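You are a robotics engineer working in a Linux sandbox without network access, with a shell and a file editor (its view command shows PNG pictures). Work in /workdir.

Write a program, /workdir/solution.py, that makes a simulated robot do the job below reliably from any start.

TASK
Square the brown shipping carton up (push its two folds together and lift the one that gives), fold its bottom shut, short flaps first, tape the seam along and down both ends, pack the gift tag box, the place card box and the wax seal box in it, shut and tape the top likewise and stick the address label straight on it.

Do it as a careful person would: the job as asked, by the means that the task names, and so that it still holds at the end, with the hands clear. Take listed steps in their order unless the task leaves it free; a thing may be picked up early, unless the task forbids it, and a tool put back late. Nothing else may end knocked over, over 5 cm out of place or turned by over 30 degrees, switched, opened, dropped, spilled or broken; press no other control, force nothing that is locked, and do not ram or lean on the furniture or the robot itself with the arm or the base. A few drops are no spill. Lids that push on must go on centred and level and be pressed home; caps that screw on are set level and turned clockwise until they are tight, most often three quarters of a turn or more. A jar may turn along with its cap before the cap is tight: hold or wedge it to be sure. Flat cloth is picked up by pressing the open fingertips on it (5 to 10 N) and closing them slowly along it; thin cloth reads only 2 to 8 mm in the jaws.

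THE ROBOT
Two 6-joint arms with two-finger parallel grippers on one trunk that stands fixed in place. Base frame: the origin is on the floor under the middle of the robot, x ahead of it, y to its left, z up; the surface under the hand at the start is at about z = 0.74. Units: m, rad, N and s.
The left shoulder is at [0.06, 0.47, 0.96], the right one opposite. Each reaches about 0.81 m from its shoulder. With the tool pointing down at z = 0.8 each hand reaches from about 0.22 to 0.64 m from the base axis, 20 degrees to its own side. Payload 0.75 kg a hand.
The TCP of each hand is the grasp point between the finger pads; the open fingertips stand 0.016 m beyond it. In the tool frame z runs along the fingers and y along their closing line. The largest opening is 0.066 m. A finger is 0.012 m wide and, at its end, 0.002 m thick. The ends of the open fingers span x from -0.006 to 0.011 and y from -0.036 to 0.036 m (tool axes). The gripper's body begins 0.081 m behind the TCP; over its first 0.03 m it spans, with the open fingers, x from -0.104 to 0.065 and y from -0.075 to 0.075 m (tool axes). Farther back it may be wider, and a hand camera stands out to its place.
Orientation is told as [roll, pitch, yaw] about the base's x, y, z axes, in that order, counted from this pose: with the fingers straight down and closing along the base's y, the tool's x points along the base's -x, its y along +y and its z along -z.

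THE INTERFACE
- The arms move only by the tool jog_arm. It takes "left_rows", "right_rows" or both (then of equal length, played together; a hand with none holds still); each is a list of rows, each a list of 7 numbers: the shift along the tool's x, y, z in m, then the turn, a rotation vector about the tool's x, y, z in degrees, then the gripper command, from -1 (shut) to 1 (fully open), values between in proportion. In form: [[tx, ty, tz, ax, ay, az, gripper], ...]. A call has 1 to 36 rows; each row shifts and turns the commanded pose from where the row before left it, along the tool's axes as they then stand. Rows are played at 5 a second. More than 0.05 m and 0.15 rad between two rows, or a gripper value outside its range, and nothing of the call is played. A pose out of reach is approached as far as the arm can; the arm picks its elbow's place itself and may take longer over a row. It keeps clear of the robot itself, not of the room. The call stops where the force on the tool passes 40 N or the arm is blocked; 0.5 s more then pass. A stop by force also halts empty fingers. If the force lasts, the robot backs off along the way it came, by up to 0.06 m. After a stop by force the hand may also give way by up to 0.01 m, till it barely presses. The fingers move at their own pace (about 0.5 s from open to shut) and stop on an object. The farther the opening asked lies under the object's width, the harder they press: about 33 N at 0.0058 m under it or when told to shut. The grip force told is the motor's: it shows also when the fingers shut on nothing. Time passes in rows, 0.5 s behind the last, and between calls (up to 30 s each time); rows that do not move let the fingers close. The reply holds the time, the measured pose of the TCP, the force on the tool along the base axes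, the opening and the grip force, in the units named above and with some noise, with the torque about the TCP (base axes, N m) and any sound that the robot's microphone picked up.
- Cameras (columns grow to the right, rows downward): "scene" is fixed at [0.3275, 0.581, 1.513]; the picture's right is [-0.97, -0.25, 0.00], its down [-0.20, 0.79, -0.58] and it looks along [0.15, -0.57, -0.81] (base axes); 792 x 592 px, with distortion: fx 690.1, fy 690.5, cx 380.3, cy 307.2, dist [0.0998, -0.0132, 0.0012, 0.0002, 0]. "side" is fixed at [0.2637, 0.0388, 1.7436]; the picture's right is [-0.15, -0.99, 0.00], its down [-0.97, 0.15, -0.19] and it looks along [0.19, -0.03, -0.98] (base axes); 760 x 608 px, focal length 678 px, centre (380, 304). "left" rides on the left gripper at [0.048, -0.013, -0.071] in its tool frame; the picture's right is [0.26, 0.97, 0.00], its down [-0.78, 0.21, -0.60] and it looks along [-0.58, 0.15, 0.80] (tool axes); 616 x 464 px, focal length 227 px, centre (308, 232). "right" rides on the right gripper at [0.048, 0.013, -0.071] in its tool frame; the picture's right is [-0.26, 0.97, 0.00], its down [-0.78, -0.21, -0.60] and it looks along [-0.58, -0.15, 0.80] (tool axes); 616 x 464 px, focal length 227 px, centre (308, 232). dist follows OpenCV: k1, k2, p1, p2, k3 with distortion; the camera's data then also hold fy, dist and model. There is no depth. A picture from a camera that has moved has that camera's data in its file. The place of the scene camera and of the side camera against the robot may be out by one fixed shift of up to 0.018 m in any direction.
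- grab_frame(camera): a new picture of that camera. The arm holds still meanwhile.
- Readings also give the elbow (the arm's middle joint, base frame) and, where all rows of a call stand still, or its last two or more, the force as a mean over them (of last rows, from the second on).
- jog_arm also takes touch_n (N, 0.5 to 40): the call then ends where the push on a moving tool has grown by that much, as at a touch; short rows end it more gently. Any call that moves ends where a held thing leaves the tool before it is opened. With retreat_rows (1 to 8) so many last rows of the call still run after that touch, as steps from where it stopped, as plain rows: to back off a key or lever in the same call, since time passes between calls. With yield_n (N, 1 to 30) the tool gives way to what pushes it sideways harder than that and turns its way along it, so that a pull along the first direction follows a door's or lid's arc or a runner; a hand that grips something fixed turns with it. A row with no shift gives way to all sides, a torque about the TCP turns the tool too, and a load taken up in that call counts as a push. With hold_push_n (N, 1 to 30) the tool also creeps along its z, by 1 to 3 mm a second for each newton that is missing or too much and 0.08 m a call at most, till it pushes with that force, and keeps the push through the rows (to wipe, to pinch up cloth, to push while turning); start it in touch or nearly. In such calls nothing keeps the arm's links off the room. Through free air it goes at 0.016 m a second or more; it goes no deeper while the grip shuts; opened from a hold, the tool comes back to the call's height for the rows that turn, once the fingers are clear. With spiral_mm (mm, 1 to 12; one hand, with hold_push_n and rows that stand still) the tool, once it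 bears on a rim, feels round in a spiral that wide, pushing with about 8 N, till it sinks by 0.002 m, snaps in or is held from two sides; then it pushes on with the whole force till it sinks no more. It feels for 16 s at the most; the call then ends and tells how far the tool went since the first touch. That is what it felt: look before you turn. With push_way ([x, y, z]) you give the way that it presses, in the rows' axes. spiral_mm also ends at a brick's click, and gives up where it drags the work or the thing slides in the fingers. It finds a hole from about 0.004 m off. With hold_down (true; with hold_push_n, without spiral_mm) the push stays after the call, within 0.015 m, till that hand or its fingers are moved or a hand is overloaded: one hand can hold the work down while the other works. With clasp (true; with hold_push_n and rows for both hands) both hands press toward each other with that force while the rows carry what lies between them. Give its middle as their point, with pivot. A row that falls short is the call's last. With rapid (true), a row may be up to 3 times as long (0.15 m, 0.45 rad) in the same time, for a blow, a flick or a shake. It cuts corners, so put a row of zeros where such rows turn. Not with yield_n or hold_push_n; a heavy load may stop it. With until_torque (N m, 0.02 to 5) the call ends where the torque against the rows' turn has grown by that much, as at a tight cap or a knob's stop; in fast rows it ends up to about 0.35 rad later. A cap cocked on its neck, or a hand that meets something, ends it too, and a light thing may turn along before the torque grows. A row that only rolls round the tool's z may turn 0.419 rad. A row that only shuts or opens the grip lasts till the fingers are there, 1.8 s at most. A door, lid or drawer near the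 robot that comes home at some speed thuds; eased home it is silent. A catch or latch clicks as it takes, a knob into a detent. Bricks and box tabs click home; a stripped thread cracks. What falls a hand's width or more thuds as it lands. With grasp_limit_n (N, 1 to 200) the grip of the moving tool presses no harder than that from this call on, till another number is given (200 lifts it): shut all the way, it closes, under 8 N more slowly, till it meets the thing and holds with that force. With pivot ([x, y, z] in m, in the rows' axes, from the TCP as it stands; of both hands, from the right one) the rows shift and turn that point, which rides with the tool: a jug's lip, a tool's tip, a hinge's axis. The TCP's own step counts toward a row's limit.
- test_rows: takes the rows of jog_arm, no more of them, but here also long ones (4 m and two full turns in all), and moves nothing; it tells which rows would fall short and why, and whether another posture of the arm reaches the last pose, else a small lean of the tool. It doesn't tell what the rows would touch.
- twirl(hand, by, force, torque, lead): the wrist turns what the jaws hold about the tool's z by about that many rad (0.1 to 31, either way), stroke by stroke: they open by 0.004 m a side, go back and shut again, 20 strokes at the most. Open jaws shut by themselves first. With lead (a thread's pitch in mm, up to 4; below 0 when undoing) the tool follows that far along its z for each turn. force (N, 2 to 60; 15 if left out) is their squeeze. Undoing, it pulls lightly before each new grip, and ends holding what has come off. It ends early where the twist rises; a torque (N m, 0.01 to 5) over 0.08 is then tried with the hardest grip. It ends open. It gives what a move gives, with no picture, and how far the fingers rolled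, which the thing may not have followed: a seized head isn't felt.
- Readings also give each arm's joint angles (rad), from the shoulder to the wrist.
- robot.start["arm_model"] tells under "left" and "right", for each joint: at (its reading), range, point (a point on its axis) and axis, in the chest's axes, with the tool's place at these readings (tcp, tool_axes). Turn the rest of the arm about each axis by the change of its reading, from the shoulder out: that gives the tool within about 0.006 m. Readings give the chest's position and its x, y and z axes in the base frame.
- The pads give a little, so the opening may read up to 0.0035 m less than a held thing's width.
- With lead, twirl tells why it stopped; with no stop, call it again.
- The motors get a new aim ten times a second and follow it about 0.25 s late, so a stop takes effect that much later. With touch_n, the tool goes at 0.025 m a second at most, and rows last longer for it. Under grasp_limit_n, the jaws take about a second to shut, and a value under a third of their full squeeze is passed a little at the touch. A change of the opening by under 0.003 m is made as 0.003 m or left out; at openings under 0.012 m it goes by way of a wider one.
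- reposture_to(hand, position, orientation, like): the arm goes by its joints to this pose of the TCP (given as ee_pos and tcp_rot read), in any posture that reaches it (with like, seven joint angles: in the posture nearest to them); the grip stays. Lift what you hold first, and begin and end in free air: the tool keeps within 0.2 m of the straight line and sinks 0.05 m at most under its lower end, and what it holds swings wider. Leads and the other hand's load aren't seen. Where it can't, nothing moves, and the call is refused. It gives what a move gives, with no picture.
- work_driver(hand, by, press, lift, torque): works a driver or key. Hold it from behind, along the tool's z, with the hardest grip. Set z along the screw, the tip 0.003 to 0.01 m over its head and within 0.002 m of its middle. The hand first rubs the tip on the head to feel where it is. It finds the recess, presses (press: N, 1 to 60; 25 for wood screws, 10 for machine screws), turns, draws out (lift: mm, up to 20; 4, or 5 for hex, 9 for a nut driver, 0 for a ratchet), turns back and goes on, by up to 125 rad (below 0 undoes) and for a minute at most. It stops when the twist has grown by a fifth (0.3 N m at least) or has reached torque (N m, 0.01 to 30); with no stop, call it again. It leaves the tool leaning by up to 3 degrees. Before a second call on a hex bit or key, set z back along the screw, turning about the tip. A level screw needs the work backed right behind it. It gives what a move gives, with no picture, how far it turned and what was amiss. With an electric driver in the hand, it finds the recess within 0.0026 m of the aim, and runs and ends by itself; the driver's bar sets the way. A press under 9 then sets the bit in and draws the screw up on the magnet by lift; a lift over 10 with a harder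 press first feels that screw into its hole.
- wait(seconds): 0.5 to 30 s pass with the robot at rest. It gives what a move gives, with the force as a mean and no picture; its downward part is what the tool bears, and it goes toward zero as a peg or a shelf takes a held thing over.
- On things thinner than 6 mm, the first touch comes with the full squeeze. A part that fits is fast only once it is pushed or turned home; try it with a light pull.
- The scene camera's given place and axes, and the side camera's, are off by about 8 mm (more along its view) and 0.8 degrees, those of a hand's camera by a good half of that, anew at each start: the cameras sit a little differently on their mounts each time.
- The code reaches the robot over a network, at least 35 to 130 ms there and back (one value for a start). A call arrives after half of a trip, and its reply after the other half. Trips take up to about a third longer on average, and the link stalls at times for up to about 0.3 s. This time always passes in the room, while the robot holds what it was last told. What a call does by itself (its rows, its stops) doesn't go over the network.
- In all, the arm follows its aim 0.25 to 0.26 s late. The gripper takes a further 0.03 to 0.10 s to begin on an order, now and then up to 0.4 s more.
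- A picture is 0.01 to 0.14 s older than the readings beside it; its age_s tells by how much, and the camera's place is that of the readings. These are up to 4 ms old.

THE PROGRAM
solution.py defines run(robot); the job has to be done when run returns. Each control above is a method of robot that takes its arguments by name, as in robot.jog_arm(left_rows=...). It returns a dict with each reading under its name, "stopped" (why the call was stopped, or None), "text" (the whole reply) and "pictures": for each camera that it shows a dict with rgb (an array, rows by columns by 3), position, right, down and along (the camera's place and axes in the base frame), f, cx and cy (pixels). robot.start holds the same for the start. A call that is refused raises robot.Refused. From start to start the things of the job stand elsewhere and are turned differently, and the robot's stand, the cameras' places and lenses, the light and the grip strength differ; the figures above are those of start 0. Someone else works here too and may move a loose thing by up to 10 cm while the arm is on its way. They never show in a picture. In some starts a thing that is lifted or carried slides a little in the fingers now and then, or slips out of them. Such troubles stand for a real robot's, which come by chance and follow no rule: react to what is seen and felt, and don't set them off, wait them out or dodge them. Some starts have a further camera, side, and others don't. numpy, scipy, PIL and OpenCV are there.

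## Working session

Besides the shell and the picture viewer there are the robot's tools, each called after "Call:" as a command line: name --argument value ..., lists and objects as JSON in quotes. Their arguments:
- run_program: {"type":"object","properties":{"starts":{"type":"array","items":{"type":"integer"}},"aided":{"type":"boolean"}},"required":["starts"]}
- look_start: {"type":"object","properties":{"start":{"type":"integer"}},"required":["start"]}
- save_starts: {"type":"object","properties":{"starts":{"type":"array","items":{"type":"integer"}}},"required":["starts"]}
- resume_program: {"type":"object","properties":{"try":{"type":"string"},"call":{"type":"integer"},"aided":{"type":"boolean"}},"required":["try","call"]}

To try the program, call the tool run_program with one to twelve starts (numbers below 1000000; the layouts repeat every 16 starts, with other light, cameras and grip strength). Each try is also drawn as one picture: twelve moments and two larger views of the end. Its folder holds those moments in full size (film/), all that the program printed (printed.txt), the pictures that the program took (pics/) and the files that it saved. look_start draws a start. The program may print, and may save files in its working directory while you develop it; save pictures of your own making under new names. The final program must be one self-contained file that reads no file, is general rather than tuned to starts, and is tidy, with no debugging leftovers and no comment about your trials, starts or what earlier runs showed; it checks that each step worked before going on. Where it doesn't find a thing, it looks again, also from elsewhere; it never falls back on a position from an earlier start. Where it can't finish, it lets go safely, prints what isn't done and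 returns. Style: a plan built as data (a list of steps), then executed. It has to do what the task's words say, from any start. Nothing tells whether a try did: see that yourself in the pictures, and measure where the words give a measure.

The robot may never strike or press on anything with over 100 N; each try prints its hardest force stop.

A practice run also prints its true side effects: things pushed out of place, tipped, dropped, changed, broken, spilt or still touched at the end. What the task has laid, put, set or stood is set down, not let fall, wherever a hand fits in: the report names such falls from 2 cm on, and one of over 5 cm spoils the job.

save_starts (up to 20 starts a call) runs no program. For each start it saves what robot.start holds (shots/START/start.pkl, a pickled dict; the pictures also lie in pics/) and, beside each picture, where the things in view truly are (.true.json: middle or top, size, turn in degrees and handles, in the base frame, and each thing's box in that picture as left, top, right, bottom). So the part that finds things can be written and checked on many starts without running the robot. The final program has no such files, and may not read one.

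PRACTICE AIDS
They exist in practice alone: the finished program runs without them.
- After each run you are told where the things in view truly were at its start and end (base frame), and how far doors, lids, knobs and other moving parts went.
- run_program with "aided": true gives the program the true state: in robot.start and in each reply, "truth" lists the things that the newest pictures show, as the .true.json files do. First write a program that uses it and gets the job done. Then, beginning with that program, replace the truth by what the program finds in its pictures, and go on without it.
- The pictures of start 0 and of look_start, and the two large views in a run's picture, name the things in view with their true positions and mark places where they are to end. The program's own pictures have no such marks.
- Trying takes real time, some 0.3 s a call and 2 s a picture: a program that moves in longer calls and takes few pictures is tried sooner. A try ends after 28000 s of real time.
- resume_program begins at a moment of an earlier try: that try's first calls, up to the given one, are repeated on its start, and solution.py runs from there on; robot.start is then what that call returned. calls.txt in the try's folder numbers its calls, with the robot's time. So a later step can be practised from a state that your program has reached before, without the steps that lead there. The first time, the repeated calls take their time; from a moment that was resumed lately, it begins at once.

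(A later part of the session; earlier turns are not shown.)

```bash
cd /workdir; cat src/a_geo.py src/c_rig.py
```

```text
import cv2
import numpy as np
from scipy.optimize import least_squares
from scipy.spatial.transform import Rotation

# ---------------------------------------------------------------- geometry

EX, EY, EZ = np.eye(3)
TABLE = 0.74
rad, deg = np.radians, np.degrees
norm = np.linalg.norm


class Trouble(Exception):
    """A step did not come off."""


def vec(*a):
    return np.array(a, float)


def unit(v):
    v = np.asarray(v, float)
    return v / norm(v)


def rot(v):
    """Rotation matrix of a rotation vector."""
    t = norm(v)
    if t < 1e-12:
        return np.eye(3)
    x, y, z = np.asarray(v) / t
    k = np.array([[0, -z, y], [z, 0, -x], [-y, x, 0]])
    return np.eye(3) + np.sin(t) * k + (1 - np.cos(t)) * k @ k


def rotvec(R):
    return Rotation.from_matrix(R).as_rotvec()


def wrap(a, period=2 * np.pi):
    return (a + period / 2) % period - period / 2


def heading(a):
    return vec(np.cos(a), np.sin(a), 0)


def aim(z, x):
    """Axes whose z is as given and whose x lies as near as it can to the given one."""
    z = unit(z)
    x = unit(x - z * (z @ np.asarray(x, float)))
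    return np.column_stack([x, np.cross(z, x), z])


class Pose:
    """A place and axes; pose @ pose chains them, pose(points) maps points outward."""

    def __init__(self, p=(0, 0, 0), R=np.eye(3)):
        self.p, self.R = np.array(p, float), np.array(R, float)

    def __matmul__(self, other):
        return Pose(self.p + self.R @ other.p, self.R @ other.R)

    def __call__(self, points):
        return np.asarray(points, float) @ self.R.T + self.p

    def __add__(self, shift):
        return Pose(self.p + shift, self.R)

    def inv(self):
        return Pose(-self.R.T @ self.p, self.R.T)

    def toward(self, other, t):
        return Pose(self.p + t * (other.p - self.p), self.R @ rot(t * rotvec(self.R.T @ other.R)))

    def gap(self, other):
        return norm(other.p - self.p), norm(rotvec(self.R.T @ other.R))


# ---------------------------------------------------------------- the arms' kinematics

SIDE = {"left": 1, "right": -1}
Q_LOW = vec(-3.054, -1.815, 0.035, -3.054, -1.832, -3.054)
Q_HIGH = vec(3.054, 1.221, 3.106, 3.054, 2.199, 3.054)
UPPER, CRANK, FORE, HAND = np.hypot(0.3, 0.06), np.arctan2(0.06, 0.3), 0.3, 0.2
DOWN = np.diag([-1.0, 1.0, -1.0])
FLANGE = np.array([[0, 0, 1], [0, 1, 0], [-1, 0, 0.0]])
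TIP = vec(0.004, 0, 0.016)


def shoulder(hand):
    return vec(0.06, 0.47 * SIDE[hand], 0.96)


def chain(hand, q):
    """Points on the six joint axes, the axes and the pose of the TCP."""
    s, base = SIDE[hand], shoulder(hand)
    R1 = rot(-s * q[0] * EZ)
    elbow = base + R1 @ rot(q[1] * EY) @ vec(0.06, 0, 0.3)
    R3 = R1 @ rot((q[1] + q[2] - np.pi / 2) * EY)
    wrist = elbow + FORE * R3[:, 0]
    R4 = R3 @ rot(-s * q[3] * EX)
    R6 = R4 @ rot(q[4] * EY) @ rot(-s * q[5] * EX)
    axes = [-s * EZ, R1[:, 1], R1[:, 1], -s * R3[:, 0], R4[:, 1], -s * R6[:, 0]]
    points = [base, base, elbow, wrist, wrist, wrist]
    return np.array(points), np.array(axes), Pose(wrist + HAND * R6[:, 0], R6 @ FLANGE)


def forward(hand, q):
    return chain(hand, q)[2]


def inverse(hand, pose, near):
    """Elbow-up joint angles for a pose, the nearest to `near` first; limits are not checked."""
    s = SIDE[hand]
    w = pose.p - HAND * pose.R[:, 2] - shoulder(hand)
    c = (w @ w - UPPER ** 2 - FORE ** 2) / (2 * UPPER * FORE)
    if abs(c) > 1:
        return []
    bend = np.arccos(c)
    q1 = -s * np.arctan2(w[1], w[0])
    q2 = np.arctan2(np.hypot(w[0], w[1]), w[2]) - np.arctan2(FORE * np.sin(bend), UPPER + FORE * c) - CRANK
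    q3 = bend + CRANK
    M = (rot(-s * q1 * EZ) @ rot((q2 + q3 - np.pi / 2) * EY)).T @ pose.R @ FLANGE.T
    found = [vec(q1, q2, q3, -s * np.arctan2(k * M[1, 0], -k * M[2, 0]), k * np.arccos(np.clip(M[0, 0], -1, 1)),
                 -s * np.arctan2(k * M[0, 1], k * M[0, 2])) for k in (1, -1)]
    return sorted(found, key=lambda q: np.abs(q - near)[3:].sum())


# ---------------------------------------------------------------- moving the arms

LAG = rad(vec(0.1, 0.8, 0.48, 0.25, 0.27, 0.2))         # how far friction keeps each joint behind its command
DROOP = rad(vec(0, 0.21, 0.3, 1.6, 1.6, 1.6))           # how far each joint sinks for 1 N m of the arm's own weight
GIVE = rad(vec(0.76, 0.18, 0.16, 0.85, 0.16, 3.0))      # how far each joint gives to 1 N m from outside
STRETCHED = vec(-9, -9, CRANK + 0.1, -9, -9, -9)
ERROR_SPREAD = np.r_[rad(vec(0.8, 0.5, 0.5, 3, 2, 3)), 0.012, 0.012, 0.002, [0.0035] * 3, [rad(0.5)] * 3]


def read_pose(reply, hand):
    return Pose(reply[hand + "_ee_pos"], Rotation.from_euler("xyz", reply[hand + "_tcp_rot"]).as_matrix() @ DOWN)


def tips_at(point, R):
    """The pose of the TCP that puts the middle of the fingertips at a point."""
    return Pose(point - R @ TIP, R)


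class Arm:
    """One arm: how its true pose differs from its readings, and what to command to reach a true pose."""

    def __init__(self, hand, start):
        self.hand, self.side = hand, SIDE[hand]
        self.error = np.zeros(15)                       # joint offsets, shift of the base, shift and turn of the camera
        self.sightings = []
        self.command = read_pose(start, hand)
        self.mount = self.command.inv() @ camera_pose(start["pictures"][hand])
        self.read(start)
        self.aim = self.q.copy()                        # the joint readings that the last row was meant to give
        self.trend, self.bias = np.zeros(6), np.zeros(6)
        self.grip, self.load, self.push = 1.0, (0.0, np.zeros(3)), np.zeros(3)

    def read(self, reply):
        rough = np.delete(reply[self.hand + "_joint angles"], 2)
        self.q = (inverse(self.hand, read_pose(reply, self.hand), rough) or [rough])[0]
        self.opening = reply[self.hand + "_finger_gap"]
        self.force = vec(*reply[self.hand + "_wrist_force"])

    def true(self, q, error=None):
        error = self.error if error is None else error
        return forward(self.hand, q + error[:6]) + error[6:9]

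    def eye(self, error=None):
        error = self.error if error is None else error
        return Pose(self.mount.p + error[9:12], rot(error[12:]) @ self.mount.R)

    @property
    def pose(self):
        return self.true(self.q)

    @property
    def goal(self):
        return self.true(self.aim)

    def solve(self, pose, near=None, margin=0.06):
        """The joint readings for a true pose, or None."""
        near = self.aim if near is None else near
        for q in inverse(self.hand, pose + -self.error[6:9], near + self.error[:6]):
            q = q - self.error[:6]
            if (q > Q_LOW + margin).all() and (q < Q_HIGH - margin).all() and q[2] > CRANK + 0.15:
                return q
        return None

    def sag(self, q):
        """How far the joints give under the arm's own weight, the load and the push that is asked for."""
        points, axes, tcp = chain(self.hand, q)

        def torque(at, force, joints=6):
            return (np.cross(at - points, force) * axes).sum(1) * (np.arange(6) < joints)

        weight = -9.81 * EZ
        own = torque(points[2], 0.7 * weight, 2) + torque(points[3], 0.5 * weight, 3) + torque(tcp((-0.015, 0, -0.12)), 0.3 * weight)
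        return DROOP * own + GIVE * (torque(tcp(self.load[1]), self.load[0] * weight) - torque(tcp(TIP), self.push)) + self.bias

    def ask(self, q):
        """What to command for the joints to come to rest at q."""
        self.trend = np.clip(self.trend + (q - self.aim) / rad(0.12), -1, 1)
        return np.clip(q - self.sag(q) + LAG * self.trend, np.maximum(Q_LOW + 0.01, STRETCHED), Q_HIGH - 0.01)

    def row(self, q):
        command = forward(self.hand, self.ask(q))
        step = self.command.inv() @ command
        shift, turn = step.p, rotvec(step.R)
        shift, turn = shift * min(1, 0.0495 / (norm(shift) + 1e-12)), turn * min(1, 0.149 / (norm(turn) + 1e-12))
        self.command, self.aim = self.command @ Pose(shift, rot(turn)), q
        return [float(x) for x in (*shift, *deg(turn), self.grip)]

    def calibrate(self, q, pose, information):
        """Takes in one sighting of the camera's true pose at the joint readings q."""
        floor = np.diag([0.0005 ** 2] * 3 + [0.002 ** 2] * 3)
        weight = np.linalg.cholesky(np.linalg.inv(np.linalg.inv(information) + floor)).T
        self.sightings.append((q, pose, weight))

        def misses(x):
            out = []
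            for q, seen, weight in self.sightings:
                eye = self.true(q, x * ERROR_SPREAD) @ self.eye(x * ERROR_SPREAD)
                out.append(weight @ np.r_[seen.p - eye.p, rotvec(seen.R @ eye.R.T)])
            return np.concatenate(out)

        fit = least_squares(lambda x: np.r_[misses(x), x], self.error / ERROR_SPREAD, loss="soft_l1", f_scale=2.0)
        self.error = fit.x * ERROR_SPREAD
        return np.abs(misses(fit.x)).max()


class Rig:
    """Both arms and all cameras, in the frame in which the mat lies where it was first seen."""

    def __init__(self, robot):
        self.robot, self.reply = robot, robot.start
        self.arms = {hand: Arm(hand, robot.start) for hand in SIDE}
        self.left, self.right = self.arms["left"], self.arms["right"]
        self.fixed = {name: camera_pose(p) for name, p in robot.start["pictures"].items() if name not in SIDE}
        self.white = {name: vec(5.45, 0, 0.02) for name in robot.start["pictures"]}
        self.mat = None

    def call(self, control, **arguments):
        self.reply = getattr(self.robot, control)(**arguments)
        for arm in self.arms.values():
            arm.read(self.reply)
        return self.reply

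    def look(self, name):
        picture = self.robot.grab_frame(camera=name)["pictures"][name]
        if name in self.fixed:
            return View(name, picture, self.fixed[name], self.white[name])
        arm = self.arms[name]
        q = (inverse(name, camera_pose(picture) @ arm.mount.inv(), arm.q) or [arm.q])[0]
        view = View(name, picture, arm.true(q) @ arm.eye(), self.white[name])
        view.q = q
        return view

    def play(self, tracks, **options):
        """Plays joint tracks ({arm: [q, ...]}) together, a row for each entry. False where it was stopped."""
        count = max(len(track) for track in tracks.values())
        for first in range(0, count, 36):
            rows = {arm.hand + "_rows": [arm.row(track[min(k, len(track) - 1)]) for k in range(first, min(count, first + 36))]
                    for arm, track in tracks.items()}
            reply = self.call("jog_arm", **rows, **options)
            if reply["stopped"] or "out of reach" in reply["text"]:
                for arm in tracks:
                    arm.aim = arm.q.copy()
                    arm.command = forward(arm.hand, arm.q if reply["stopped"] else arm.ask(arm.q))
                return False
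        return True

    def follow(self, paths, **options):
        """Plays paths of true poses ({arm: [pose, ...]}) together, with more rows where one would be too long."""
        tracks = {}
        for arm, path in paths.items():
            tracks[arm] = [arm.aim]
            for pose in path:
                q = arm.solve(pose, tracks[arm][-1])
                if q is None or np.abs(q - tracks[arm][-1]).max() > 1.5:
                    raise Trouble(f"the {arm.hand} hand can't reach {np.round(pose.p, 3)}")
                tracks[arm].append(q)
        count = max(len(track) for track in tracks.values())
        fine = {arm: [] for arm in tracks}
        for k in range(1, count):
            ends = {arm: (track[min(k - 1, len(track) - 1)], track[min(k, len(track) - 1)]) for arm, track in tracks.items()}
            parts = max(joint_rows(arm, a, b) for arm, (a, b) in ends.items())
            for arm, (a, b) in ends.items():
                fine[arm] += [a + (b - a) * (j + 1) / parts for j in range(parts)]
        return self.play(fine, **options)

    def move(self, goals, speed=0.2, **options):
        """Straight lines through one or more poses ({arm: pose or [pose, ...]}), the hands keeping pace."""
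        goals = {arm: [arm.goal] + (list(goal) if isinstance(goal, list) else [goal]) for arm, goal in goals.items()}
        paths = {arm: [] for arm in goals}
        for k in range(1, max(len(goal) for goal in goals.values())):
            ends = {arm: (goal[min(k - 1, len(goal) - 1)], goal[min(k, len(goal) - 1)]) for arm, goal in goals.items()}
            parts = max(1, *(int(np.ceil(max(d, a / 3) * 5 / speed - 1e-6)) for d, a in (p.gap(q) for p, q in ends.values())))
            for arm, (a, b) in ends.items():
                paths[arm] += [a.toward(b, (j + 1) / parts) for j in range(parts)]
        return self.follow(paths, **options)

    def swing(self, goals):
        """Goes by the joints to poses or joint readings, through free air."""
        ends = {arm: arm.solve(goal) if isinstance(goal, Pose) else goal for arm, goal in goals.items()}
        if any(q is None for q in ends.values()):
            raise Trouble("a pose is out of reach")
        parts = max(joint_rows(arm, arm.aim, q) for arm, q in ends.items())
        return self.play({arm: [arm.aim + (q - arm.aim) * (j + 1) / parts for j in range(parts)] for arm, q in ends.items()})

    def sync(self, arm, q):
        """Goes by the joints to q, and leaves the commanded pose known exactly."""
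        arm.command, arm.aim = forward(arm.hand, arm.ask(q)), q
        self.call("reposture_to", hand=arm.hand, position=arm.command.p.tolist(), like=np.insert(q, 2, 0).tolist(),
                  orientation=Rotation.from_matrix(arm.command.R @ DOWN).as_euler("xyz").tolist())

    def settle(self, *arms):
        """In free air: learns by how much the joints have missed their aim, and makes up for it."""
        for arm in arms:
            miss = arm.q - arm.aim
            arm.bias += miss * np.where(miss * arm.trend < 0, 1.0, 0.7)
            arm.trend = np.where(np.abs(miss) > rad(0.15), -np.sign(miss), arm.trend)
        self.play({arm: [arm.aim] for arm in arms})

    def grip(self, grips, rows=1, **options):
        for arm, value in grips.items():
            arm.grip = value
        self.play({arm: [arm.aim] * rows for arm in grips}, **options)


def joint_rows(arm, a, b):
    """How many rows a straight move of the joints takes."""
    poses = [forward(arm.hand, a + (b - a) * t) for t in np.linspace(0, 1, 5 if np.abs(b - a).max() > 0.3 else 2)]
    rate = max(max(d / 0.044, turn / 0.135) for d, turn in (p.gap(q) for p, q in zip(poses, poses[1:]))) * (len(poses) - 1)
    return max(1, int(np.ceil(max(rate, np.abs(b - a).max() / 0.25))))


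# ---------------------------------------------------------------- calibration

# camera's place from the mat's middle (y to the hand's own side), height over the table, and the wrist's roll
SIGHTINGS = [(-0.13, 0.22, 0.36, 0.6), (-0.04, 0.14, 0.27, 2.3), (-0.17, 0.05, 0.27, 1.2), (-0.2, 0.15, 0.24, -0.8),
             (-0.02, 0.25, 0.30, -1.9), (-0.12, 0.1, 0.33, -0.2), (-0.1, 0.2, 0.3, 1.7)]


def parked(arm):
    return vec(0.25, -0.45, 1.75, 0, 1.75, 0.25)


def gaze(arm, eye, target, roll):
    """Joint readings that put the hand's camera at `eye`, looking at `target`, with the wrist rolled about so."""
    poses = [Pose(eye, aim(target - eye, heading(a))) @ arm.eye().inv() for a in np.arange(0, 2 * np.pi, 0.2)]
    found = [q for q in (arm.solve(pose, vec(0, 0, 0, 0, 1.5, roll), 0.15) for pose in poses) if q is not None]
    found = [q for q in found if q[2] > 0.55 and q[4] > 0.25 and abs(q[3]) < 1.4]
    return min(found, key=lambda q: abs(q[5] - roll), default=None)


def calibrate(rig):
    for arm in rig.arms.values():
        rig.sync(arm, parked(arm))
    views = [rig.look(name) for name in rig.fixed]
    rig.mat = find_mat(views)
    if rig.mat is None:
        raise Trouble("the mat is not to be seen")
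    for view in views:
        if align_to_mat(view, rig.mat, 0.012, 0.015, (25, 12, 6, 3, 2)) is not None:
            rig.fixed[view.name] = view.pose
        rig.white[view.name] = table_white(view, rig.mat)
    for arm in rig.arms.values():
        for x, y, z, roll in SIGHTINGS:
            q = gaze(arm, rig.mat + vec(x, y * arm.side, z), rig.mat + vec(-0.02, 0.03 * arm.side, 0), roll)
            if q is None:
                continue
            rig.sync(arm, q)
            view = rig.look(arm.hand)
            information = align_to_mat(view, rig.mat, 0.02, 0.06, (45, 25, 12, 6, 3, 2))
            if information is not None and view.grid_marks > 50:
                rig.white[arm.hand] = table_white(view, rig.mat)
                worst = arm.calibrate(view.q, view.pose, information)
                if len(arm.sightings) >= 5 and worst < 4:
                    break
        rig.sync(arm, parked(arm))
        if len(arm.sightings) < 3:
            raise Trouble(f"the {arm.hand} hand's camera can't be set against the mat")
```

```bash
cd /workdir; cat src/b_vis.py src/d_models.py
```

```text
# ---------------------------------------------------------------- pictures

def camera_pose(picture):
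    axes = np.column_stack([picture["right"], picture["down"], picture["along"]])
    return Pose(picture["position"], Rotation.from_matrix(axes).as_matrix())


class View:
    """A picture with its camera. Its features are log brightness, log green/red and log green/blue."""

    def __init__(self, name, picture, pose, white=(5.45, 0, 0.02)):
        self.name, self.pose, self.rgb = name, pose, np.asarray(picture["rgb"])
        self.f = vec(picture["f"], picture.get("fy", picture["f"]))
        self.c = vec(picture["cx"], picture["cy"])
        self.dist = picture.get("dist")
        self.size = vec(*self.rgb.shape[1::-1])
        self.log = log = np.log(cv2.GaussianBlur(self.rgb.astype(np.float32), (0, 0), 0.6) + 12)
        self.feat = np.dstack([log.mean(2), log[..., 1] - log[..., 0], log[..., 1] - log[..., 2]])
        self.balance(white)

    def balance(self, white):
        """Stacks the features, counted from those of the bare table, on the picture's own colours."""
        self.white = white
        self.stack = np.dstack([self.feat - np.float32(white), np.exp(self.log)])

    def depth(self, points):
        return (np.asarray(points) - self.pose.p) @ self.pose.R[:, 2]

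    def project(self, points, pose=None):
        pose = pose or self.pose
        X = (np.asarray(points, float) - pose.p) @ pose.R
        xy = X[..., :2] / np.maximum(X[..., 2:], 1e-3)
        if self.dist is not None:
            k1, k2, p1, p2, k3 = self.dist
            x, y = xy[..., 0], xy[..., 1]
            r2 = np.minimum(x * x + y * y, 2.0)
            k = 1 + r2 * (k1 + r2 * (k2 + r2 * k3))
            xy = np.stack([x * k + 2 * p1 * x * y + p2 * (r2 + 2 * x * x),
                           y * k + p1 * (r2 + 2 * y * y) + 2 * p2 * x * y], -1)
        return xy * self.f + self.c

    def inside(self, uv, margin=2):
        return ((uv > margin) & (uv < self.size - 1 - margin)).all(-1)

    def sample(self, uv, image=None):
        image = self.feat if image is None else image
        flat = uv.reshape(-1, 2).astype(np.float32)
        grid = np.vstack([flat, np.zeros((1000 - len(flat) % 1000, 2), np.float32)]).reshape(-1, 1000, 2)
        out = cv2.remap(image, grid[..., 0], grid[..., 1], cv2.INTER_LINEAR, borderMode=cv2.BORDER_REPLICATE)
        return out.reshape((-1,) + image.shape[2:])[:len(flat)].reshape(uv.shape[:-1] + image.shape[2:])

    def across(self, points, along, outward):
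        """Where edge points lie in the picture, the edge's normal there, and pixels per metre along it."""
        uv = self.project(points)
        t = self.project(points + 1e-3 * along) - uv
        n = t[:, ::-1] * (-1, 1) / (norm(t, axis=1, keepdims=True) + 1e-12)
        k = ((self.project(points + 1e-3 * outward) - uv) * n).sum(1)
        return uv, n * np.where(k < 0, -1, 1)[:, None], np.abs(k) * 1e3

    def profile(self, uv, n, reach, image=None):
        """Half-pixel steps across an edge: the steps, what is seen there, and whether it is in the picture."""
        d = np.arange(-reach, reach + 0.01, 0.5)
        line = uv[:, None] + d[None, :, None] * n[:, None]
        t = (n[:, ::-1] * (-1.5, 1.5))[:, None]
        return d, sum(self.sample(line + k * t, image) for k in (-1, 0, 1)) / 3, self.inside(line)


def peak(d, score):
    """Place and height of each row's highest score."""
    k = np.clip(score.argmax(1), 1, len(d) - 2)
    a, b, c = (score[np.arange(len(k)), k + j] for j in (-1, 0, 1))
    return d[k] + 0.5 * np.clip(0.5 * (a - c) / np.minimum(a - 2 * b + c, -1e-9), -1, 1), b * (b >= a) * (b >= c)


def along_lines(lines, step):
    """Points on (from, to, outward) lines, with the lines' directions and outward directions."""
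    out = []
    for a, b, outward in lines:
        a, b = np.asarray(a, float), np.asarray(b, float)
        k = max(2, round(norm(b - a) / step))
        out.append([a + (b - a) * ((np.arange(k) + 0.5) / k)[:, None], np.tile(unit(b - a), (k, 1)),
                    np.tile(vec(*outward), (k, 1))])
    return [np.vstack(part) for part in zip(*out)]


def soften(r):
    """Residuals whose squares sum to a Cauchy loss."""
    return np.sign(r) * np.sqrt(np.log1p(r * r))


def table_grid(xs, ys, z):
    X, Y = np.meshgrid(xs, ys, indexing="ij")
    return np.stack([X, Y, np.full_like(X, z)], -1)


# ---------------------------------------------------------------- the cutting mat, as a ruler for all cameras

MAT_HALF = vec(0.2, 0.22, 0)
MAT_RIM = along_lines([((k * 0.2, -0.22, 0), (k * 0.2, 0.22, 0), (k, 0, 0)) for k in (1, -1)]
                      + [((-0.2, k * 0.22, 0), (0.2, k * 0.22, 0), (0, k, 0)) for k in (1, -1)], 0.005)
MAT_GRID = along_lines([((x, -0.2, 0), (x, 0.2, 0), EX) for x in np.arange(-0.18, 0.18, 0.05)]
                       + [((-0.18, y, 0), (0.18, y, 0), EY) for y in np.arange(-0.2, 0.21, 0.05)], 0.01)


def find_mat(views):
    """Middle of the mat: the place that holds the most green and the least bare table."""
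    grid = table_grid(np.arange(0.1, 1.0, 0.004), np.arange(-0.5, 0.5, 0.004), TABLE)
    score = np.zeros(grid.shape[:2], np.float32)
    for view in views:
        uv = view.project(grid)
        f = view.sample(uv)
        bare = (f[..., 0] > 4.9) & (np.abs(f[..., 1]) < 0.1) & (f[..., 2] < 0.15)
        score += ((f[..., 1] > 0.18) * 1.0 - bare) * view.inside(uv) / len(views)
    score = cv2.boxFilter(score, -1, (110, 100))
    return grid[np.unravel_index(score.argmax(), score.shape)] if score.max() > 0.08 else None


def mat_marks(view, mat, reach, grid):
    """Points of the mat's rim or grid lines, with where they are seen and the normal there."""
    points, along, outward = MAT_GRID if grid else MAT_RIM
    points = points + mat
    uv, n, scale = view.across(points, along, outward)
    ok = view.inside(uv, 6 if grid else -reach) & (view.depth(points) > 0.03) & (scale > (300 if grid else 100))
    points, uv, n = points[ok], uv[ok], n[ok]
    if not len(points):
        return points, uv, n
    d, f, seen = view.profile(uv, n, reach + 3)
    if grid:
        a, mid, b = f[:, 2:-10], f[:, 6:-6], f[:, 10:-2]
        good = (np.minimum(a[..., 1], b[..., 1]) > 0.15) & (np.abs(a[..., 0] - b[..., 0]) < 0.12)
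        score = (mid[..., 0] - 0.5 * (a[..., 0] + b[..., 0])) / 0.03
    else:
        a, b, light = f[:, :-12], f[:, 12:], np.exp(f[..., 0])
        good = ((a[..., 1] - b[..., 1] > 0.12) & (a[..., 1] > 0.1) & (b[..., 0] - a[..., 0] > 0.15)
                & (b[..., 2] < 0.17) & seen[:, :-12] & seen[:, 12:])
        score = (light[:, 7:-5] - light[:, 5:-7]) / 6
    off, height = peak(d[6:-6], score * good)
    return points[height > 1], (uv + off[:, None] * n)[height > 1], n[height > 1]


def table_white(view, mat):
    """The features of the bare table round the mat."""
    points = mat + MAT_RIM[0] + 0.015 * MAT_RIM[2]
    uv = view.project(points)
    f = view.sample(uv)[view.inside(uv) & (view.depth(points) > 0.03)]
    f = f[(f[:, 0] > 4.6) & (np.abs(f[:, 1]) < 0.13) & (np.abs(f[:, 2]) < 0.16)]
    return np.median(f[f[:, 0] >= np.median(f[:, 0])], 0) if len(f) > 20 else view.white


def align_to_mat(view, mat, shift, turn, reaches):
    """Moves the view's camera so that the mat fits. Returns the fit's information matrix, or None."""
    given, x = view.pose, np.zeros(6)

    def moved(x):
        return Pose(given.p + x[:3], rot(x[3:]) @ given.R)

    def misses(x):
        return ((view.project(points, moved(x)) - uv) * n).sum(1)

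    for reach in reaches:
        marks = [mat_marks(view, mat, reach, grid) for grid in ((False, True) if reach <= 3 else (False,))]
        points, uv, n = (np.vstack(part) for part in zip(*marks))
        if len(points) < 25:
            view.pose = given
            return None
        fit = least_squares(lambda x: np.r_[0.5 * soften(misses(x) / max(0.4, reach / 6)), x[:3] / shift, x[3:] / turn],
                            x, x_scale=[0.01] * 3 + [0.03] * 3, max_nfev=30)
        x = fit.x
        view.pose = moved(x)
    if np.mean(np.abs(misses(x)) < 0.7) < 0.85:
        view.pose = given
        return None
    view.grid_marks = len(marks[-1][0])
    return fit.jac.T @ fit.jac


# ---------------------------------------------------------------- fitting block models to pictures

CORNERS = np.array([[x, y, z] for x in (-1, 1) for y in (-1, 1) for z in (-1, 1)], float)


def block_edges(half, step):
    """Points on a block's twelve edges, with each edge's direction and the normals of its two faces."""
    out = []
    for i in range(3):
        j, k = (i + 1) % 3, (i + 2) % 3
        count = int(2 * half[i] / step)
        for a in (-1, 1):
            for b in (-1, 1):
                for t in (np.arange(count) + 0.5) / max(count, 1) * 2 - 1:
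                    e = np.eye(3)
                    out.append([t * half[i] * e[i] + a * half[j] * e[j] + b * half[k] * e[k], e[i], a * e[j], b * e[k]])
    return np.array(out)


def silhouette(view, blocks):
    mask = np.zeros(view.rgb.shape[:2], np.uint8)
    for pose, half in blocks:
        corners = pose(CORNERS * half)
        if view.depth(corners).min() > 0.005:
            hull = cv2.convexHull(np.int32(np.clip(view.project(corners), -4000, 4000) * 16))
            cv2.fillConvexPoly(mask, hull, 1, shift=4)
    return mask


def edge_marks(view, points, along, outward, reach, gate):
    """Which edge points are found in the picture, where, and the normal there. gate(inner, outer) tells by colour."""
    uv, n, _ = view.across(points, along, outward)
    d, f, seen = view.profile(uv, n, reach + 2.5, view.stack)
    good = gate(f[:, :-10, :3], f[:, 10:, :3]) & seen[:, :-10] & seen[:, 10:]
    slope = norm(f[:, 6:-4, 3:] - f[:, 4:-6, 3:], axis=-1)
    off, height = peak(d[5:-5], slope * good / (1 + (d[5:-5] / (1.5 * reach)) ** 2))
    return height > 5, uv + off[:, None] * n, n


def fit_blocks(views, model, x0, spread, gate, reaches=(0.02, 0.01, 0.005, 0.003), step=0.008):
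    """Fits the outline of model(x), a list of (pose, half sizes), to the views. Returns x, its spread and its support."""
    edges = [block_edges(half, step) for _, half in model(x0)]
    x, marks, fit = np.array(x0, float), [], None

    def points(x):
        return np.vstack([pose(e[:, 0]) for (pose, _), e in zip(model(x), edges)])

    def misses(x):
        at = points(x)
        return np.concatenate([((view.project(at[index]) - uv) * n).sum(1) / px for view, index, uv, n, px in marks])

    for reach in reaches:
        blocks, at, marks, offered = model(x), points(x), [], 0
        along, n1, n2 = (np.vstack([e[:, k] @ pose.R.T for (pose, _), e in zip(blocks, edges)]) for k in (1, 2, 3))
        for view in views:
            ray = at - view.pose.p
            index = np.flatnonzero(((ray * n1).sum(1) * (ray * n2).sum(1) < 0) & (view.depth(at) > 0.03)
                                   & view.inside(view.project(at), 4))
            if len(index) == 0:
                continue
            uv, n, _ = view.across(at[index], along[index], (n1 + n2)[index])
            mask = silhouette(view, blocks)
            index = index[(view.sample(uv + 2 * n, mask) == 0) & (view.sample(uv + 4 * n, mask) == 0)]
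            if len(index) == 0:
                continue
            px = float(np.clip(round(reach * view.f[0] / np.median(view.depth(at[index]))), 2, 30))
            found, uv, n = edge_marks(view, at[index], along[index], (n1 + n2)[index], px, gate)
            marks.append((view, index[found], uv[found], n[found], max(0.6, px / 5)))
            offered += len(index)
        if sum(len(m[1]) for m in marks) < 8:
            return np.array(x0, float), np.array(spread, float), 0.0
        fit = least_squares(lambda y: np.r_[0.6 * soften(misses(x0 + y * spread)), y], (x - x0) / spread, max_nfev=15)
        x = x0 + fit.x * spread
    return x, np.sqrt(np.diag(np.linalg.inv(fit.jac.T @ fit.jac))) * spread, np.sum(np.abs(misses(x)) < 1.5) / offered


def is_card(f):
    return (f[..., 1] < -0.05) & (f[..., 1] > -0.33) & (f[..., 2] > 0.08) & (f[..., 2] - f[..., 1] > 0.2)


def is_tape(f):
    return (f[..., 2] > 0.5) & (f[..., 1] < -0.12) & (f[..., 2] > -1.25 * f[..., 1])


def is_robot(f):
    return (f[..., 0] < -0.75) & (np.abs(f[..., 1]) < 0.13) & (np.abs(f[..., 2]) < 0.15)


def card_edge(inner, outer):
    return ((is_card(inner) | is_tape(inner)) & ~is_robot(outer)
            & ((outer[..., 2] - outer[..., 1] < 0.16) | ((outer[..., 1] < -0.36) & ~is_tape(outer))))


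# ---------------------------------------------------------------- the carton

LENGTH, WIDTH, HEIGHT, CARD, FLAP = 0.21, 0.15, 0.091, 0.0035, 0.076
WALLS = ("front", "right", "back", "left")


def carton_blocks(pose, shear, flaps):
    """The carton's walls and flaps. Its frame lies in the middle of the front wall's inner face: x toward the right
    wall, y toward the top, z into the carton. shear is 90 degrees when square; flaps[end][wall], bottom first, is 0
    for a flap in line with its wall and 90 degrees for a shut one."""
    side = WIDTH * vec(np.cos(shear), 0, np.sin(shear))
    corners = [-LENGTH / 2 * EX, LENGTH / 2 * EX, LENGTH / 2 * EX + side, -LENGTH / 2 * EX + side]
    blocks = []
    for k in range(4):
        a, b = corners[k], corners[(k + 1) % 4]
        x = unit(b - a)
        z = np.cross(x, EY)
        wall = pose @ Pose((a + b) / 2 - CARD / 2 * z, np.column_stack([x, EY, z]))
        span, high = (LENGTH / 2, HEIGHT / 2) if k % 2 == 0 else (WIDTH / 2, HEIGHT / 2 - 0.004)
        blocks.append((wall, vec(span, high, CARD / 2)))
        for end, sign in enumerate((-1, 1)):
            flap = wall @ Pose(sign * high * EY, rot(sign * flaps[end][k] * EX)) @ Pose(sign * FLAP / 2 * EY)
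            blocks.append((flap, vec(span - (0.002 if k % 2 == 0 else 0.005), FLAP / 2, CARD / 2)))
    return blocks


def colour_map(views, test, xs, ys, z):
    """The share of views in which a level plane shows that colour, less those in which it shows another."""
    grid = table_grid(xs, ys, z)
    score = np.zeros(grid.shape[:2], np.float32)
    for view in views:
        uv = view.project(grid)
        f = view.sample(uv, view.stack)[..., :3]
        score += np.where(test(f), 1.0, np.where(is_robot(f), 0.0, -1.0)) * view.inside(uv) / len(views)
    return grid, score


def best_rectangle(grid, score, size, yaws):
    """The place and yaw of the rectangle that covers the most score."""
    cell, best = grid[1, 0, 0] - grid[0, 0, 0], (-np.inf, None, None)
    r = int(norm(size) / 2 / cell) + 1
    offsets = table_grid(np.arange(-r, r + 1) * cell, np.arange(-r, r + 1) * cell, 0)
    for yaw in yaws:
        kernel = (np.abs(offsets @ rot(yaw * EZ))[..., :2] < np.asarray(size) / 2).all(-1).astype(np.float32)
        cover = cv2.filter2D(score, -1, kernel / kernel.sum(), borderType=cv2.BORDER_CONSTANT)
        if cover.max() > best[0]:
            best = (cover.max(), grid[np.unravel_index(cover.argmax(), cover.shape)], yaw)
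    return best


def lying(x):
    """The carton's frame when it lies on its front wall at x[:2], turned by x[2]."""
    return Pose(vec(x[0], x[1], TABLE + CARD), rot(x[2] * EZ))


def find_flat(views, mat):
    grid, score = colour_map(views, is_card, mat[0] + np.arange(-0.3, 0.22, 0.005), mat[1] + np.arange(-0.4, 0.4, 0.005), TABLE + 0.01)
    _, middle, yaw = best_rectangle(grid, score, (LENGTH + WIDTH, HEIGHT + 2 * FLAP), rad(np.arange(-150, -29, 4)))
    x0 = np.r_[(middle - WIDTH / 2 * heading(yaw))[:2], yaw]
    return fit_blocks(views, lambda x: carton_blocks(lying(x), rad(2), np.zeros((2, 4))), x0, vec(0.02, 0.02, 0.1), card_edge)
```

```bash
cd /workdir; cat src/z_dev.py; cat mk last; ls runs; ls runs/018_start15; cat runs/018_start15/solution.py 2>/dev/null | tail -70
```

```text
# ---- dev harness
import os, sys, pickle, time
np.set_printoptions(precision=4, suppress=True, linewidth=200)
LOG=[]; TRUTH={}; NCALL=[0]
def short(n): return n.replace('brown shipping carton','C').replace(' ','_')
class Spy:
    def __init__(s,robot): s._r=robot; s.start=robot.start; s.Refused=robot.Refused; s.rig=None; s.note(robot.start)
    def note(s,rep):
        for t in rep.get('truth',[]): TRUTH[short(t['name'])]=dict(t,call=NCALL[0])
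    def __getattr__(s,name):
        def f(**kw):
            rep=getattr(s._r,name)(**kw); NCALL[0]+=1; s.note(rep)
            if rep['stopped']: print(f'[{NCALL[0]}] STOP',rep['stopped'][:110])
            extra=[l for l in rep['text'].split('\n') if not l.startswith(('t:','left_','right_','chest','left joints','right joints','stopped','taken'))]
            if extra: print(f'[{NCALL[0]}]   >>',extra)
            LOG.append(dict(n=NCALL[0],name=name,kw={k:v for k,v in kw.items() if not k.endswith('_rows')},hands=[k[:-5] for k in kw if k.endswith('_rows')],
                rep={k:v for k,v in rep.items() if k!='pictures'},
                cams={k:{a:b for a,b in c.items() if a!='rgb'} for k,c in rep.get('pictures',{}).items()},
                arms={h:dict(aim=a.aim.copy(),trend=a.trend.copy(),bias=a.bias.copy(),cmd=(a.command.p,a.command.R),err=a.error.copy(),load=a.load,push=a.push.copy()) for h,a in s.rig.arms.items()} if s.rig else None))
            for k,c in rep.get('pictures',{}).items():
                os.makedirs('im',exist_ok=True); cv2.imwrite(f'im/{NCALL[0]:03d}_{k}.png',np.asarray(c['rgb'])[...,::-1])
            return rep
        return f
def plain(o):
    if isinstance(o,Arm): return {'@':'ArmRef','hand':o.hand}
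    if type(o).__name__ in globals() and hasattr(o,'__dict__'): return {'@':type(o).__name__,**{k:plain(v) for k,v in o.__dict__.items()}}
    if isinstance(o,dict): return {k:plain(v) for k,v in o.items()}
    if isinstance(o,(list,tuple)): return type(o)(plain(v) for v in o)
    return o
def unplain(o,rig=None):
    if isinstance(o,dict):
        if o.get('@')=='ArmRef': return rig.arms[o['hand']]
        if '@' in o:
            x=object.__new__(globals()[o['@']]); x.__dict__.update({k:unplain(v,rig) for k,v in o.items() if k!='@'}); return x
        return {k:unplain(v,rig) for k,v in o.items()}
    if isinstance(o,(list,tuple)): return type(o)(unplain(v,rig) for v in o)
    return o
def checkpoint(rig,name):
    st=dict(n=NCALL[0],truth=TRUTH,arms={h:plain(a.__dict__) for h,a in rig.arms.items()},rig=plain({k:v for k,v in rig.__dict__.items() if k not in('robot','reply','arms','left','right')}))
    pickle.dump(st,open(f'ck_{name}.pkl','wb')); print(f'== checkpoint {name} call {NCALL[0]} t={rig.reply.get("t")}')
def restore(robot,path):
    st=pickle.load(open(path,'rb')); rig=object.__new__(Rig); rig.robot=robot; rig.arms={}; rig.reply=robot.start if robot else {}
    for h,d in st['arms'].items():
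        a=object.__new__(Arm); a.__dict__.update(unplain(d)); rig.arms[h]=a
    rig.left,rig.right=rig.arms['left'],rig.arms['right']; rig.__dict__.update(unplain(st['rig'],rig)); NCALL[0]=st['n']; TRUTH.update(st['truth'])
    return rig
def say(rig,tag,*arms):
    for a in arms or rig.arms.values():
        p,g=a.pose,a.goal
        print(f"[{NCALL[0]} t={rig.reply['t']}] {tag} {a.hand[0]} tip{np.round(p(TIP),3)} e{np.round((p(TIP)-g(TIP))*1e3,1)} r{np.round(deg(rotvec(p.R@g.R.T)),1)} F{a.force} gap{a.opening}")
def tcarton(tag=''):
    c=TRUTH.get('C_inside'); n=max(v['call'] for v in TRUTH.values())
    print('   ',tag,c['top'],c['yaw'],' '.join(f"{k[2:].replace('_flap','').replace('_bottom','B').replace('_top','T').replace('_wall','W')}={v['now']:.0f}" for k,v in sorted(TRUTH.items()) if 'now' in v and v['call']>=n-1))
def draw(view,blocks,col=(255,0,0),k=1,im=None):
    if im is None: im=cv2.resize(view.rgb[...,::-1],None,fx=k,fy=k,interpolation=cv2.INTER_CUBIC)
    for pose,half in blocks:
        P=pose(CORNERS*half)
        if view.depth(P).min()<0.005: continue
        uv=np.int32(((view.project(P)+0.5)*k-0.5)*16)
        for i in range(8):
            for j in range(i):
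                if np.sum(CORNERS[i]!=CORNERS[j])==1: cv2.line(im,tuple(uv[i]),tuple(uv[j]),col,1,cv2.LINE_AA,4)
    return im
def crop(view,im,centre,size,k=1,out=480):
    uv=(view.project(centre)+0.5)*k; r=size/2*view.f[0]/view.depth(centre)*k
    M=np.array([[out/2/r,0,out/2-uv[0]*out/2/r],[0,out/2/r,out/2-uv[1]*out/2/r]])
    return cv2.warpAffine(im,M,(out,out),flags=cv2.INTER_CUBIC)
def snap(rig,*names):
    return [rig.look(n) for n in names or rig.fixed]
def run(robot):
    sys.stdout=open('out.txt','w',buffering=1)
    spy=Spy(robot)
    rig=restore(spy,RESUME) if RESUME else Rig(spy)
    spy.rig=rig
    try: main(rig)
    except Exception as e:
        import traceback; traceback.print_exc(file=sys.stdout)
    finally: pickle.dump(LOG,open('log.pkl','wb'))
RESUME=None
def ortho(view,origin,a,b,ra,rb,k=3000,grid=0.01):
    A=np.arange(ra[0],ra[1],1/k); B=np.arange(rb[1],rb[0],-1/k)
    P=origin+A[None,:,None]*a+B[:,None,None]*b
    uv=view.project(P).astype(np.float32); im=cv2.remap(np.ascontiguousarray(view.rgb[...,::-1]),uv[...,0],uv[...,1],cv2.INTER_CUBIC)
    if grid:
        ov=im.copy()
        for t in np.arange(np.ceil(ra[0]/grid),ra[1]/grid):
            x=int((t*grid-ra[0])*k); cv2.line(ov,(x,0),(x,im.shape[0]),(255,0,0) if t%5 else (0,0,255),1)
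            if t%2==0: cv2.putText(im,f'{t*grid*1000:.0f}',(x-12,12),0,0.4,(0,0,255)); cv2.putText(ov,f'{t*grid*1000:.0f}',(x-12,12),0,0.4,(0,0,255))
        for t in np.arange(np.ceil(rb[0]/grid),rb[1]/grid):
            y=int((rb[1]-t*grid)*k); cv2.line(ov,(0,y),(im.shape[1],y),(255,0,0) if t%5 else (0,0,255),1)
            if t%2==0: cv2.putText(im,f'{t*grid*1000:.0f}',(0,y+4),0,0.4,(0,0,255)); cv2.putText(ov,f'{t*grid*1000:.0f}',(0,y+4),0,0.4,(0,0,255))
        im=cv2.addWeighted(im,0.7,ov,0.3,0)
    return im
#!/bin/bash
cd /workdir; cat src/[a-y]_*.py src/z_dev.py > lib.py; cat lib.py "$@" > solution.py; python3 -m py_compile solution.py
#!/bin/bash
cd /workdir; for d in $(ls -d runs/* | tail -${1:-1}); do echo "## $d"; cat $d/out.txt; ls $d/im | tr '\n' ' '; echo; done
002_start8
003_start15
004_start8
005_start8
006_start8
007_start13
007_start15
007_start8
008_start8
009_start8
010_start8
011_start8
012_start8
013_start8
014_start8
015_start8
016_start8
017_start15
018_start15
019_start15
calls.txt
ck_sq.pkl
film
film.png
im
log.pkl
out.txt
pics
printed.txt
solution.py
    if isinstance(o,(list,tuple)): return type(o)(unplain(v,rig) for v in o)
    return o
def checkpoint(rig,name):
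    st=dict(n=NCALL[0],truth=TRUTH,arms={h:plain(a.__dict__) for h,a in rig.arms.items()},rig=plain({k:v for k,v in rig.__dict__.items() if k not in('robot','reply','arms','left','right')}))
    pickle.dump(st,open(f'ck_{name}.pkl','wb')); print(f'== checkpoint {name} call {NCALL[0]} t={rig.reply.get("t")}')
def restore(robot,path):
    st=pickle.load(open(path,'rb')); rig=object.__new__(Rig); rig.robot=robot; rig.arms={}; rig.reply=robot.start if robot else {}
    for h,d in st['arms'].items():
        a=object.__new__(Arm); a.__dict__.update(unplain(d)); rig.arms[h]=a
    rig.left,rig.right=rig.arms['left'],rig.arms['right']; rig.__dict__.update(unplain(st['rig'],rig)); NCALL[0]=st['n']; TRUTH.update(st['truth'])
    return rig
def say(rig,tag,*arms):
    for a in arms or rig.arms.values():
        p,g=a.pose,a.goal
        print(f"[{NCALL[0]} t={rig.reply['t']}] {tag} {a.hand[0]} tip{np.round(p(TIP),3)} e{np.round((p(TIP)-g(TIP))*1e3,1)} r{np.round(deg(rotvec(p.R@g.R.T)),1)} F{a.force} gap{a.opening}")
def tcarton(tag=''):
    c=TRUTH.get('C_inside'); n=max(v['call'] for v in TRUTH.values())
    print('   ',tag,c['top'],c['yaw'],' '.join(f"{k[2:].replace('_flap','').replace('_bottom','B').replace('_top','T').replace('_wall','W')}={v['now']:.0f}" for k,v in sorted(TRUTH.items()) if 'now' in v and v['call']>=n-1))
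def draw(view,blocks,col=(255,0,0),k=1,im=None):
    if im is None: im=cv2.resize(view.rgb[...,::-1],None,fx=k,fy=k,interpolation=cv2.INTER_CUBIC)
    for pose,half in blocks:
        P=pose(CORNERS*half)
        if view.depth(P).min()<0.005: continue
        uv=np.int32(((view.project(P)+0.5)*k-0.5)*16)
        for i in range(8):
            for j in range(i):
                if np.sum(CORNERS[i]!=CORNERS[j])==1: cv2.line(im,tuple(uv[i]),tuple(uv[j]),col,1,cv2.LINE_AA,4)
    return im
def crop(view,im,centre,size,k=1,out=480):
    uv=(view.project(centre)+0.5)*k; r=size/2*view.f[0]/view.depth(centre)*k
    M=np.array([[out/2/r,0,out/2-uv[0]*out/2/r],[0,out/2/r,out/2-uv[1]*out/2/r]])
    return cv2.warpAffine(im,M,(out,out),flags=cv2.INTER_CUBIC)
def snap(rig,*names):
    return [rig.look(n) for n in names or rig.fixed]
def run(robot):
    sys.stdout=open('out.txt','w',buffering=1)
    spy=Spy(robot)
    rig=restore(spy,RESUME) if RESUME else Rig(spy)
    spy.rig=rig
    try: main(rig)
    except Exception as e:
        import traceback; traceback.print_exc(file=sys.stdout)
    finally: pickle.dump(LOG,open('log.pkl','wb'))
RESUME=None
RESUME='/workdir/runs/017_start15/ck_cal.pkl'
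def main(rig):
    L,R=rig.left,rig.right
    C=lying(rig.flat); u,v=C.R[:,0],C.R[:,1]; o=vec(*C.p[:2],TABLE)
    def tilt(d,t): return d*np.sin(rad(t))-EZ*np.cos(rad(t))
    def at(p,R,E): return Pose(p-R@E,R)
    EP,EM=vec(0.009,0,0.016),vec(-0.001,0,0.016)
    RL=rot(rad(-12)*v)@aim(tilt(v,18),v)
    def RR(t): return aim(tilt(-u,t),u)
    pl=o+0.025*u-0.13*v; pr=o+0.262*u-0.03*v
    L.grip=-1; R.grip=-1
    rig.swing({L:at(pl+0.08*EZ,RL,EP),R:at(pr+0.08*EZ,RR(14),EM)})
    rig.move({L:at(pl+0.02*EZ,RL,EP),R:at(pr+0.02*EZ,RR(14),EM)}); rig.settle(L,R); say(rig,'above')
    rig.move({L:at(pl+0.008*EZ,RL,EP),R:at(pr+0.004*EZ,RR(14),EM)},0.05); say(rig,'down'); snap(rig,'side'); tcarton()
    def th(): return TRUTH['C_left_wall']['now']
    rig.move({L:at(pl+0.016*v+0.008*EZ,RL,EP)},0.02); say(rig,'wedge',L); print(L.pose(EP)[2],(L.pose(EP)-o)@v); tcarton()
    L.push=-8*EZ
    rig.move({L:at(pl+0.016*v+0.005*EZ,RL,EP)},0.02); say(rig,'press',L); print(L.pose(EP)[2],(L.pose(EP)-o)@v); snap(rig,'left','side'); tcarton()
    def arc(t,r=0.148): return o+(0.106+r*np.cos(rad(t)))*u+(r*np.sin(rad(t))-0.002)*EZ-0.03*v
    R.push=-3*u
    for t in (2,6,12,20,30):
        rig.move({R:at(arc(t),RR(14+t*0.8),EM)},0.04); say(rig,f'lift{t}'); tcarton(th())
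        if t in (12,30): snap(rig,'left','scene','side')
    checkpoint(rig,'sq')
    R.push=0*u
    rig.move({R:R.goal+0.03*u},0.1); say(rig,'off',R); tcarton(th()); rig.call('wait',seconds=3); tcarton(th())
```

View /workdir/start0/pics/000_scene.png

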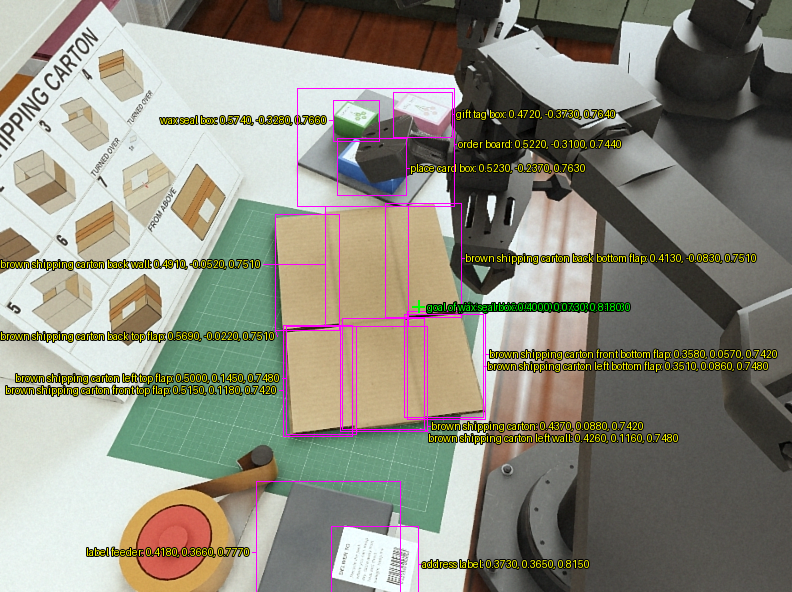

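```bash
cd /workdir; cat runs/018_start15/out.txt; ls v; python3 - <<'E'
import json
d=json.load(open('shots/15/pics/'+sorted(__import__('os').listdir('shots/15/pics'))[0])) if 0 else None
import os;print(os.listdir('shots/15/pics'))
for f in os.listdir('shots/15/pics'):
    if 'side.true' in f:
        for t in json.load(open('shots/15/pics/'+f)): print(t)
E
```

```text
[31 t=38.9] above l tip[0.354 0.001 0.758] e[-0.5 -0.5 -0.1] r[-0.1 -0.3 -0.3] F[0.  0.  2.6] gap0.0
[31 t=38.9] above r tip[ 0.471 -0.233  0.758] e[-0.2  1.6 -1. ] r[ 0.4 -0.2  0.2] F[2.6 1.1 4.6] gap0.0
[32 t=39.9] down l tip[0.353 0.002 0.747] e[-0.8 -0.2  0.1] r[ 0.1  0.  -0.4] F[-0.6  1.7  3.7] gap0.0
[32 t=39.9] down r tip[ 0.47  -0.233  0.743] e[-1.1  0.7  0.1] r[ 0.2 -0.1  0.2] F[-2.1 -0.7  9.3] gap0.0
     [0.443, 0.032, 0.818] -87.0 backB=0 backT=0 backW=178 frontB=0 frontT=0 leftB=0 leftT=0 leftW=2
[34 t=41.5] wedge l tip[0.369 0.003 0.747] e[-0.8  0.2  0.4] r[ 0.2  0.2 -0.1] F[-5.1 10.   2.7] gap0.0
0.7484338819534839 -0.11477552970161642
     [0.447, 0.033, 0.818] -89.0 backB=0 backT=0 backW=178 frontB=0 frontT=0 leftB=0 leftT=0 leftW=2
[35 t=42.3] press l tip[0.371 0.003 0.744] e[0.5 0.2 0.6] r[0.1 0.1 0. ] F[-5.9 10.4 13.3] gap0.0
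0.7455605017703463 -0.11347033149786821
     [0.448, 0.033, 0.819] -89.0 backB=0 backT=0 backW=178 frontB=-0 frontT=0 leftB=0 leftT=0 leftW=2
[38 t=43.7] lift2 l tip[0.371 0.003 0.744] e[0.7 0.  0.5] r[0.1 0.1 0. ] F[-7.   9.6 13.3] gap0.0
[38 t=43.7] lift2 r tip[ 0.472 -0.229  0.743] e[ 1.4 -2.7  1.3] r[-0.  -0.1 -0.2] F[-7.8 -8.5 10.2] gap0.0
    2.0 [0.448, 0.033, 0.819] -89.0 backB=0 backT=0 backW=178 frontB=-0 frontT=0 leftB=0 leftT=0 leftW=2
[39 t=44.9] lift6 l tip[0.371 0.003 0.744] e[1.  0.1 0.6] r[0.1 0.1 0.2] F[-5.5 11.5 12.7] gap0.0
[39 t=44.9] lift6 r tip[ 0.471 -0.228  0.75 ] e[ 0.7 -2.3 -1.6] r[0.  0.  0.2] F[ 8.9  0.5 -7.1] gap0.0
    5.1 [0.448, 0.033, 0.819] -88.0 backB=0 backT=0 backW=175 frontB=-0 frontT=0 leftB=0 leftT=0 leftW=5
[40 t=46.5] lift12 l tip[0.371 0.003 0.744] e[1.1 0.2 0.5] r[0.1 0.1 0.3] F[-6.1  9.6 13.3] gap0.0
[40 t=46.5] lift12 r tip[ 0.471 -0.225  0.765] e[ 0.8 -2.4 -1.9] r[0.  0.2 0.2] F[11.6  1.5 -6.8] gap0.0
    10.9 [0.448, 0.033, 0.819] -88.0 backB=0 backT=0 backW=169 frontB=-0 frontT=0 leftB=0 leftT=0 leftW=11
[44 t=48.7] lift20 l tip[0.371 0.003 0.744] e[1.4 0.  0.5] r[-0.   0.   0.4] F[-5.1  8.8 12.9] gap0.0
[44 t=48.7] lift20 r tip[ 0.471 -0.219  0.783] e[ 0.6 -2.7 -2.7] r[0.  0.4 0.1] F[ 9.9 -0.4 -6.3] gap0.0
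    18.7 [0.448, 0.033, 0.819] -88.0 backB=0 backT=0 backW=161 frontB=-0 frontT=0 leftB=0 leftT=0 leftW=19
[45 t=50.5] lift30 l tip[0.371 0.002 0.744] e[ 1.1 -0.3  0.3] r[-0.   0.1  0.3] F[-6.9  8.7 11.1] gap0.0
[45 t=50.5] lift30 r tip[ 0.472 -0.212  0.803] e[ 2.8 -7.  -5.7] r[-0.2  0.1 -0.4] F[ 12.3   0.4 -11.2] gap0.0
    24.4 [0.447, 0.034, 0.824] -88.0 backB=5 backT=0 backW=156 frontB=-3 frontT=0 leftB=0 leftT=0 leftW=24
== checkpoint sq call 48 t=50.5
[49 t=52.1] off r tip[ 0.471 -0.235  0.808] e[ 0.  -0.1 -1. ] r[-0.2 -0.   0.4] F[ 9.   3.8 -6. ] gap0.0
    2.0 [0.45, 0.034, 0.819] -88.0 backB=1 backT=0 backW=178 frontB=-0 frontT=0 leftB=0 leftW=2 rightB=-0 rightW=2
    2.0 [0.45, 0.034, 0.819] -88.0 backB=1 backT=0 backW=178 frontB=-0 frontT=0 leftB=0 leftW=2 rightB=-0 rightW=2
a.png
b.png
scene0.png
scene1.png
side0.png
side1.png
['000_scene.png', '000_left.json', '000_left.png', '000_side.true.json', '000_scene.json', '000_scene.true.json', '000_right.true.json', '000_right.png', '000_left.true.json', '000_side.json', '000_right.json', '000_side.png']
time_s
things
```

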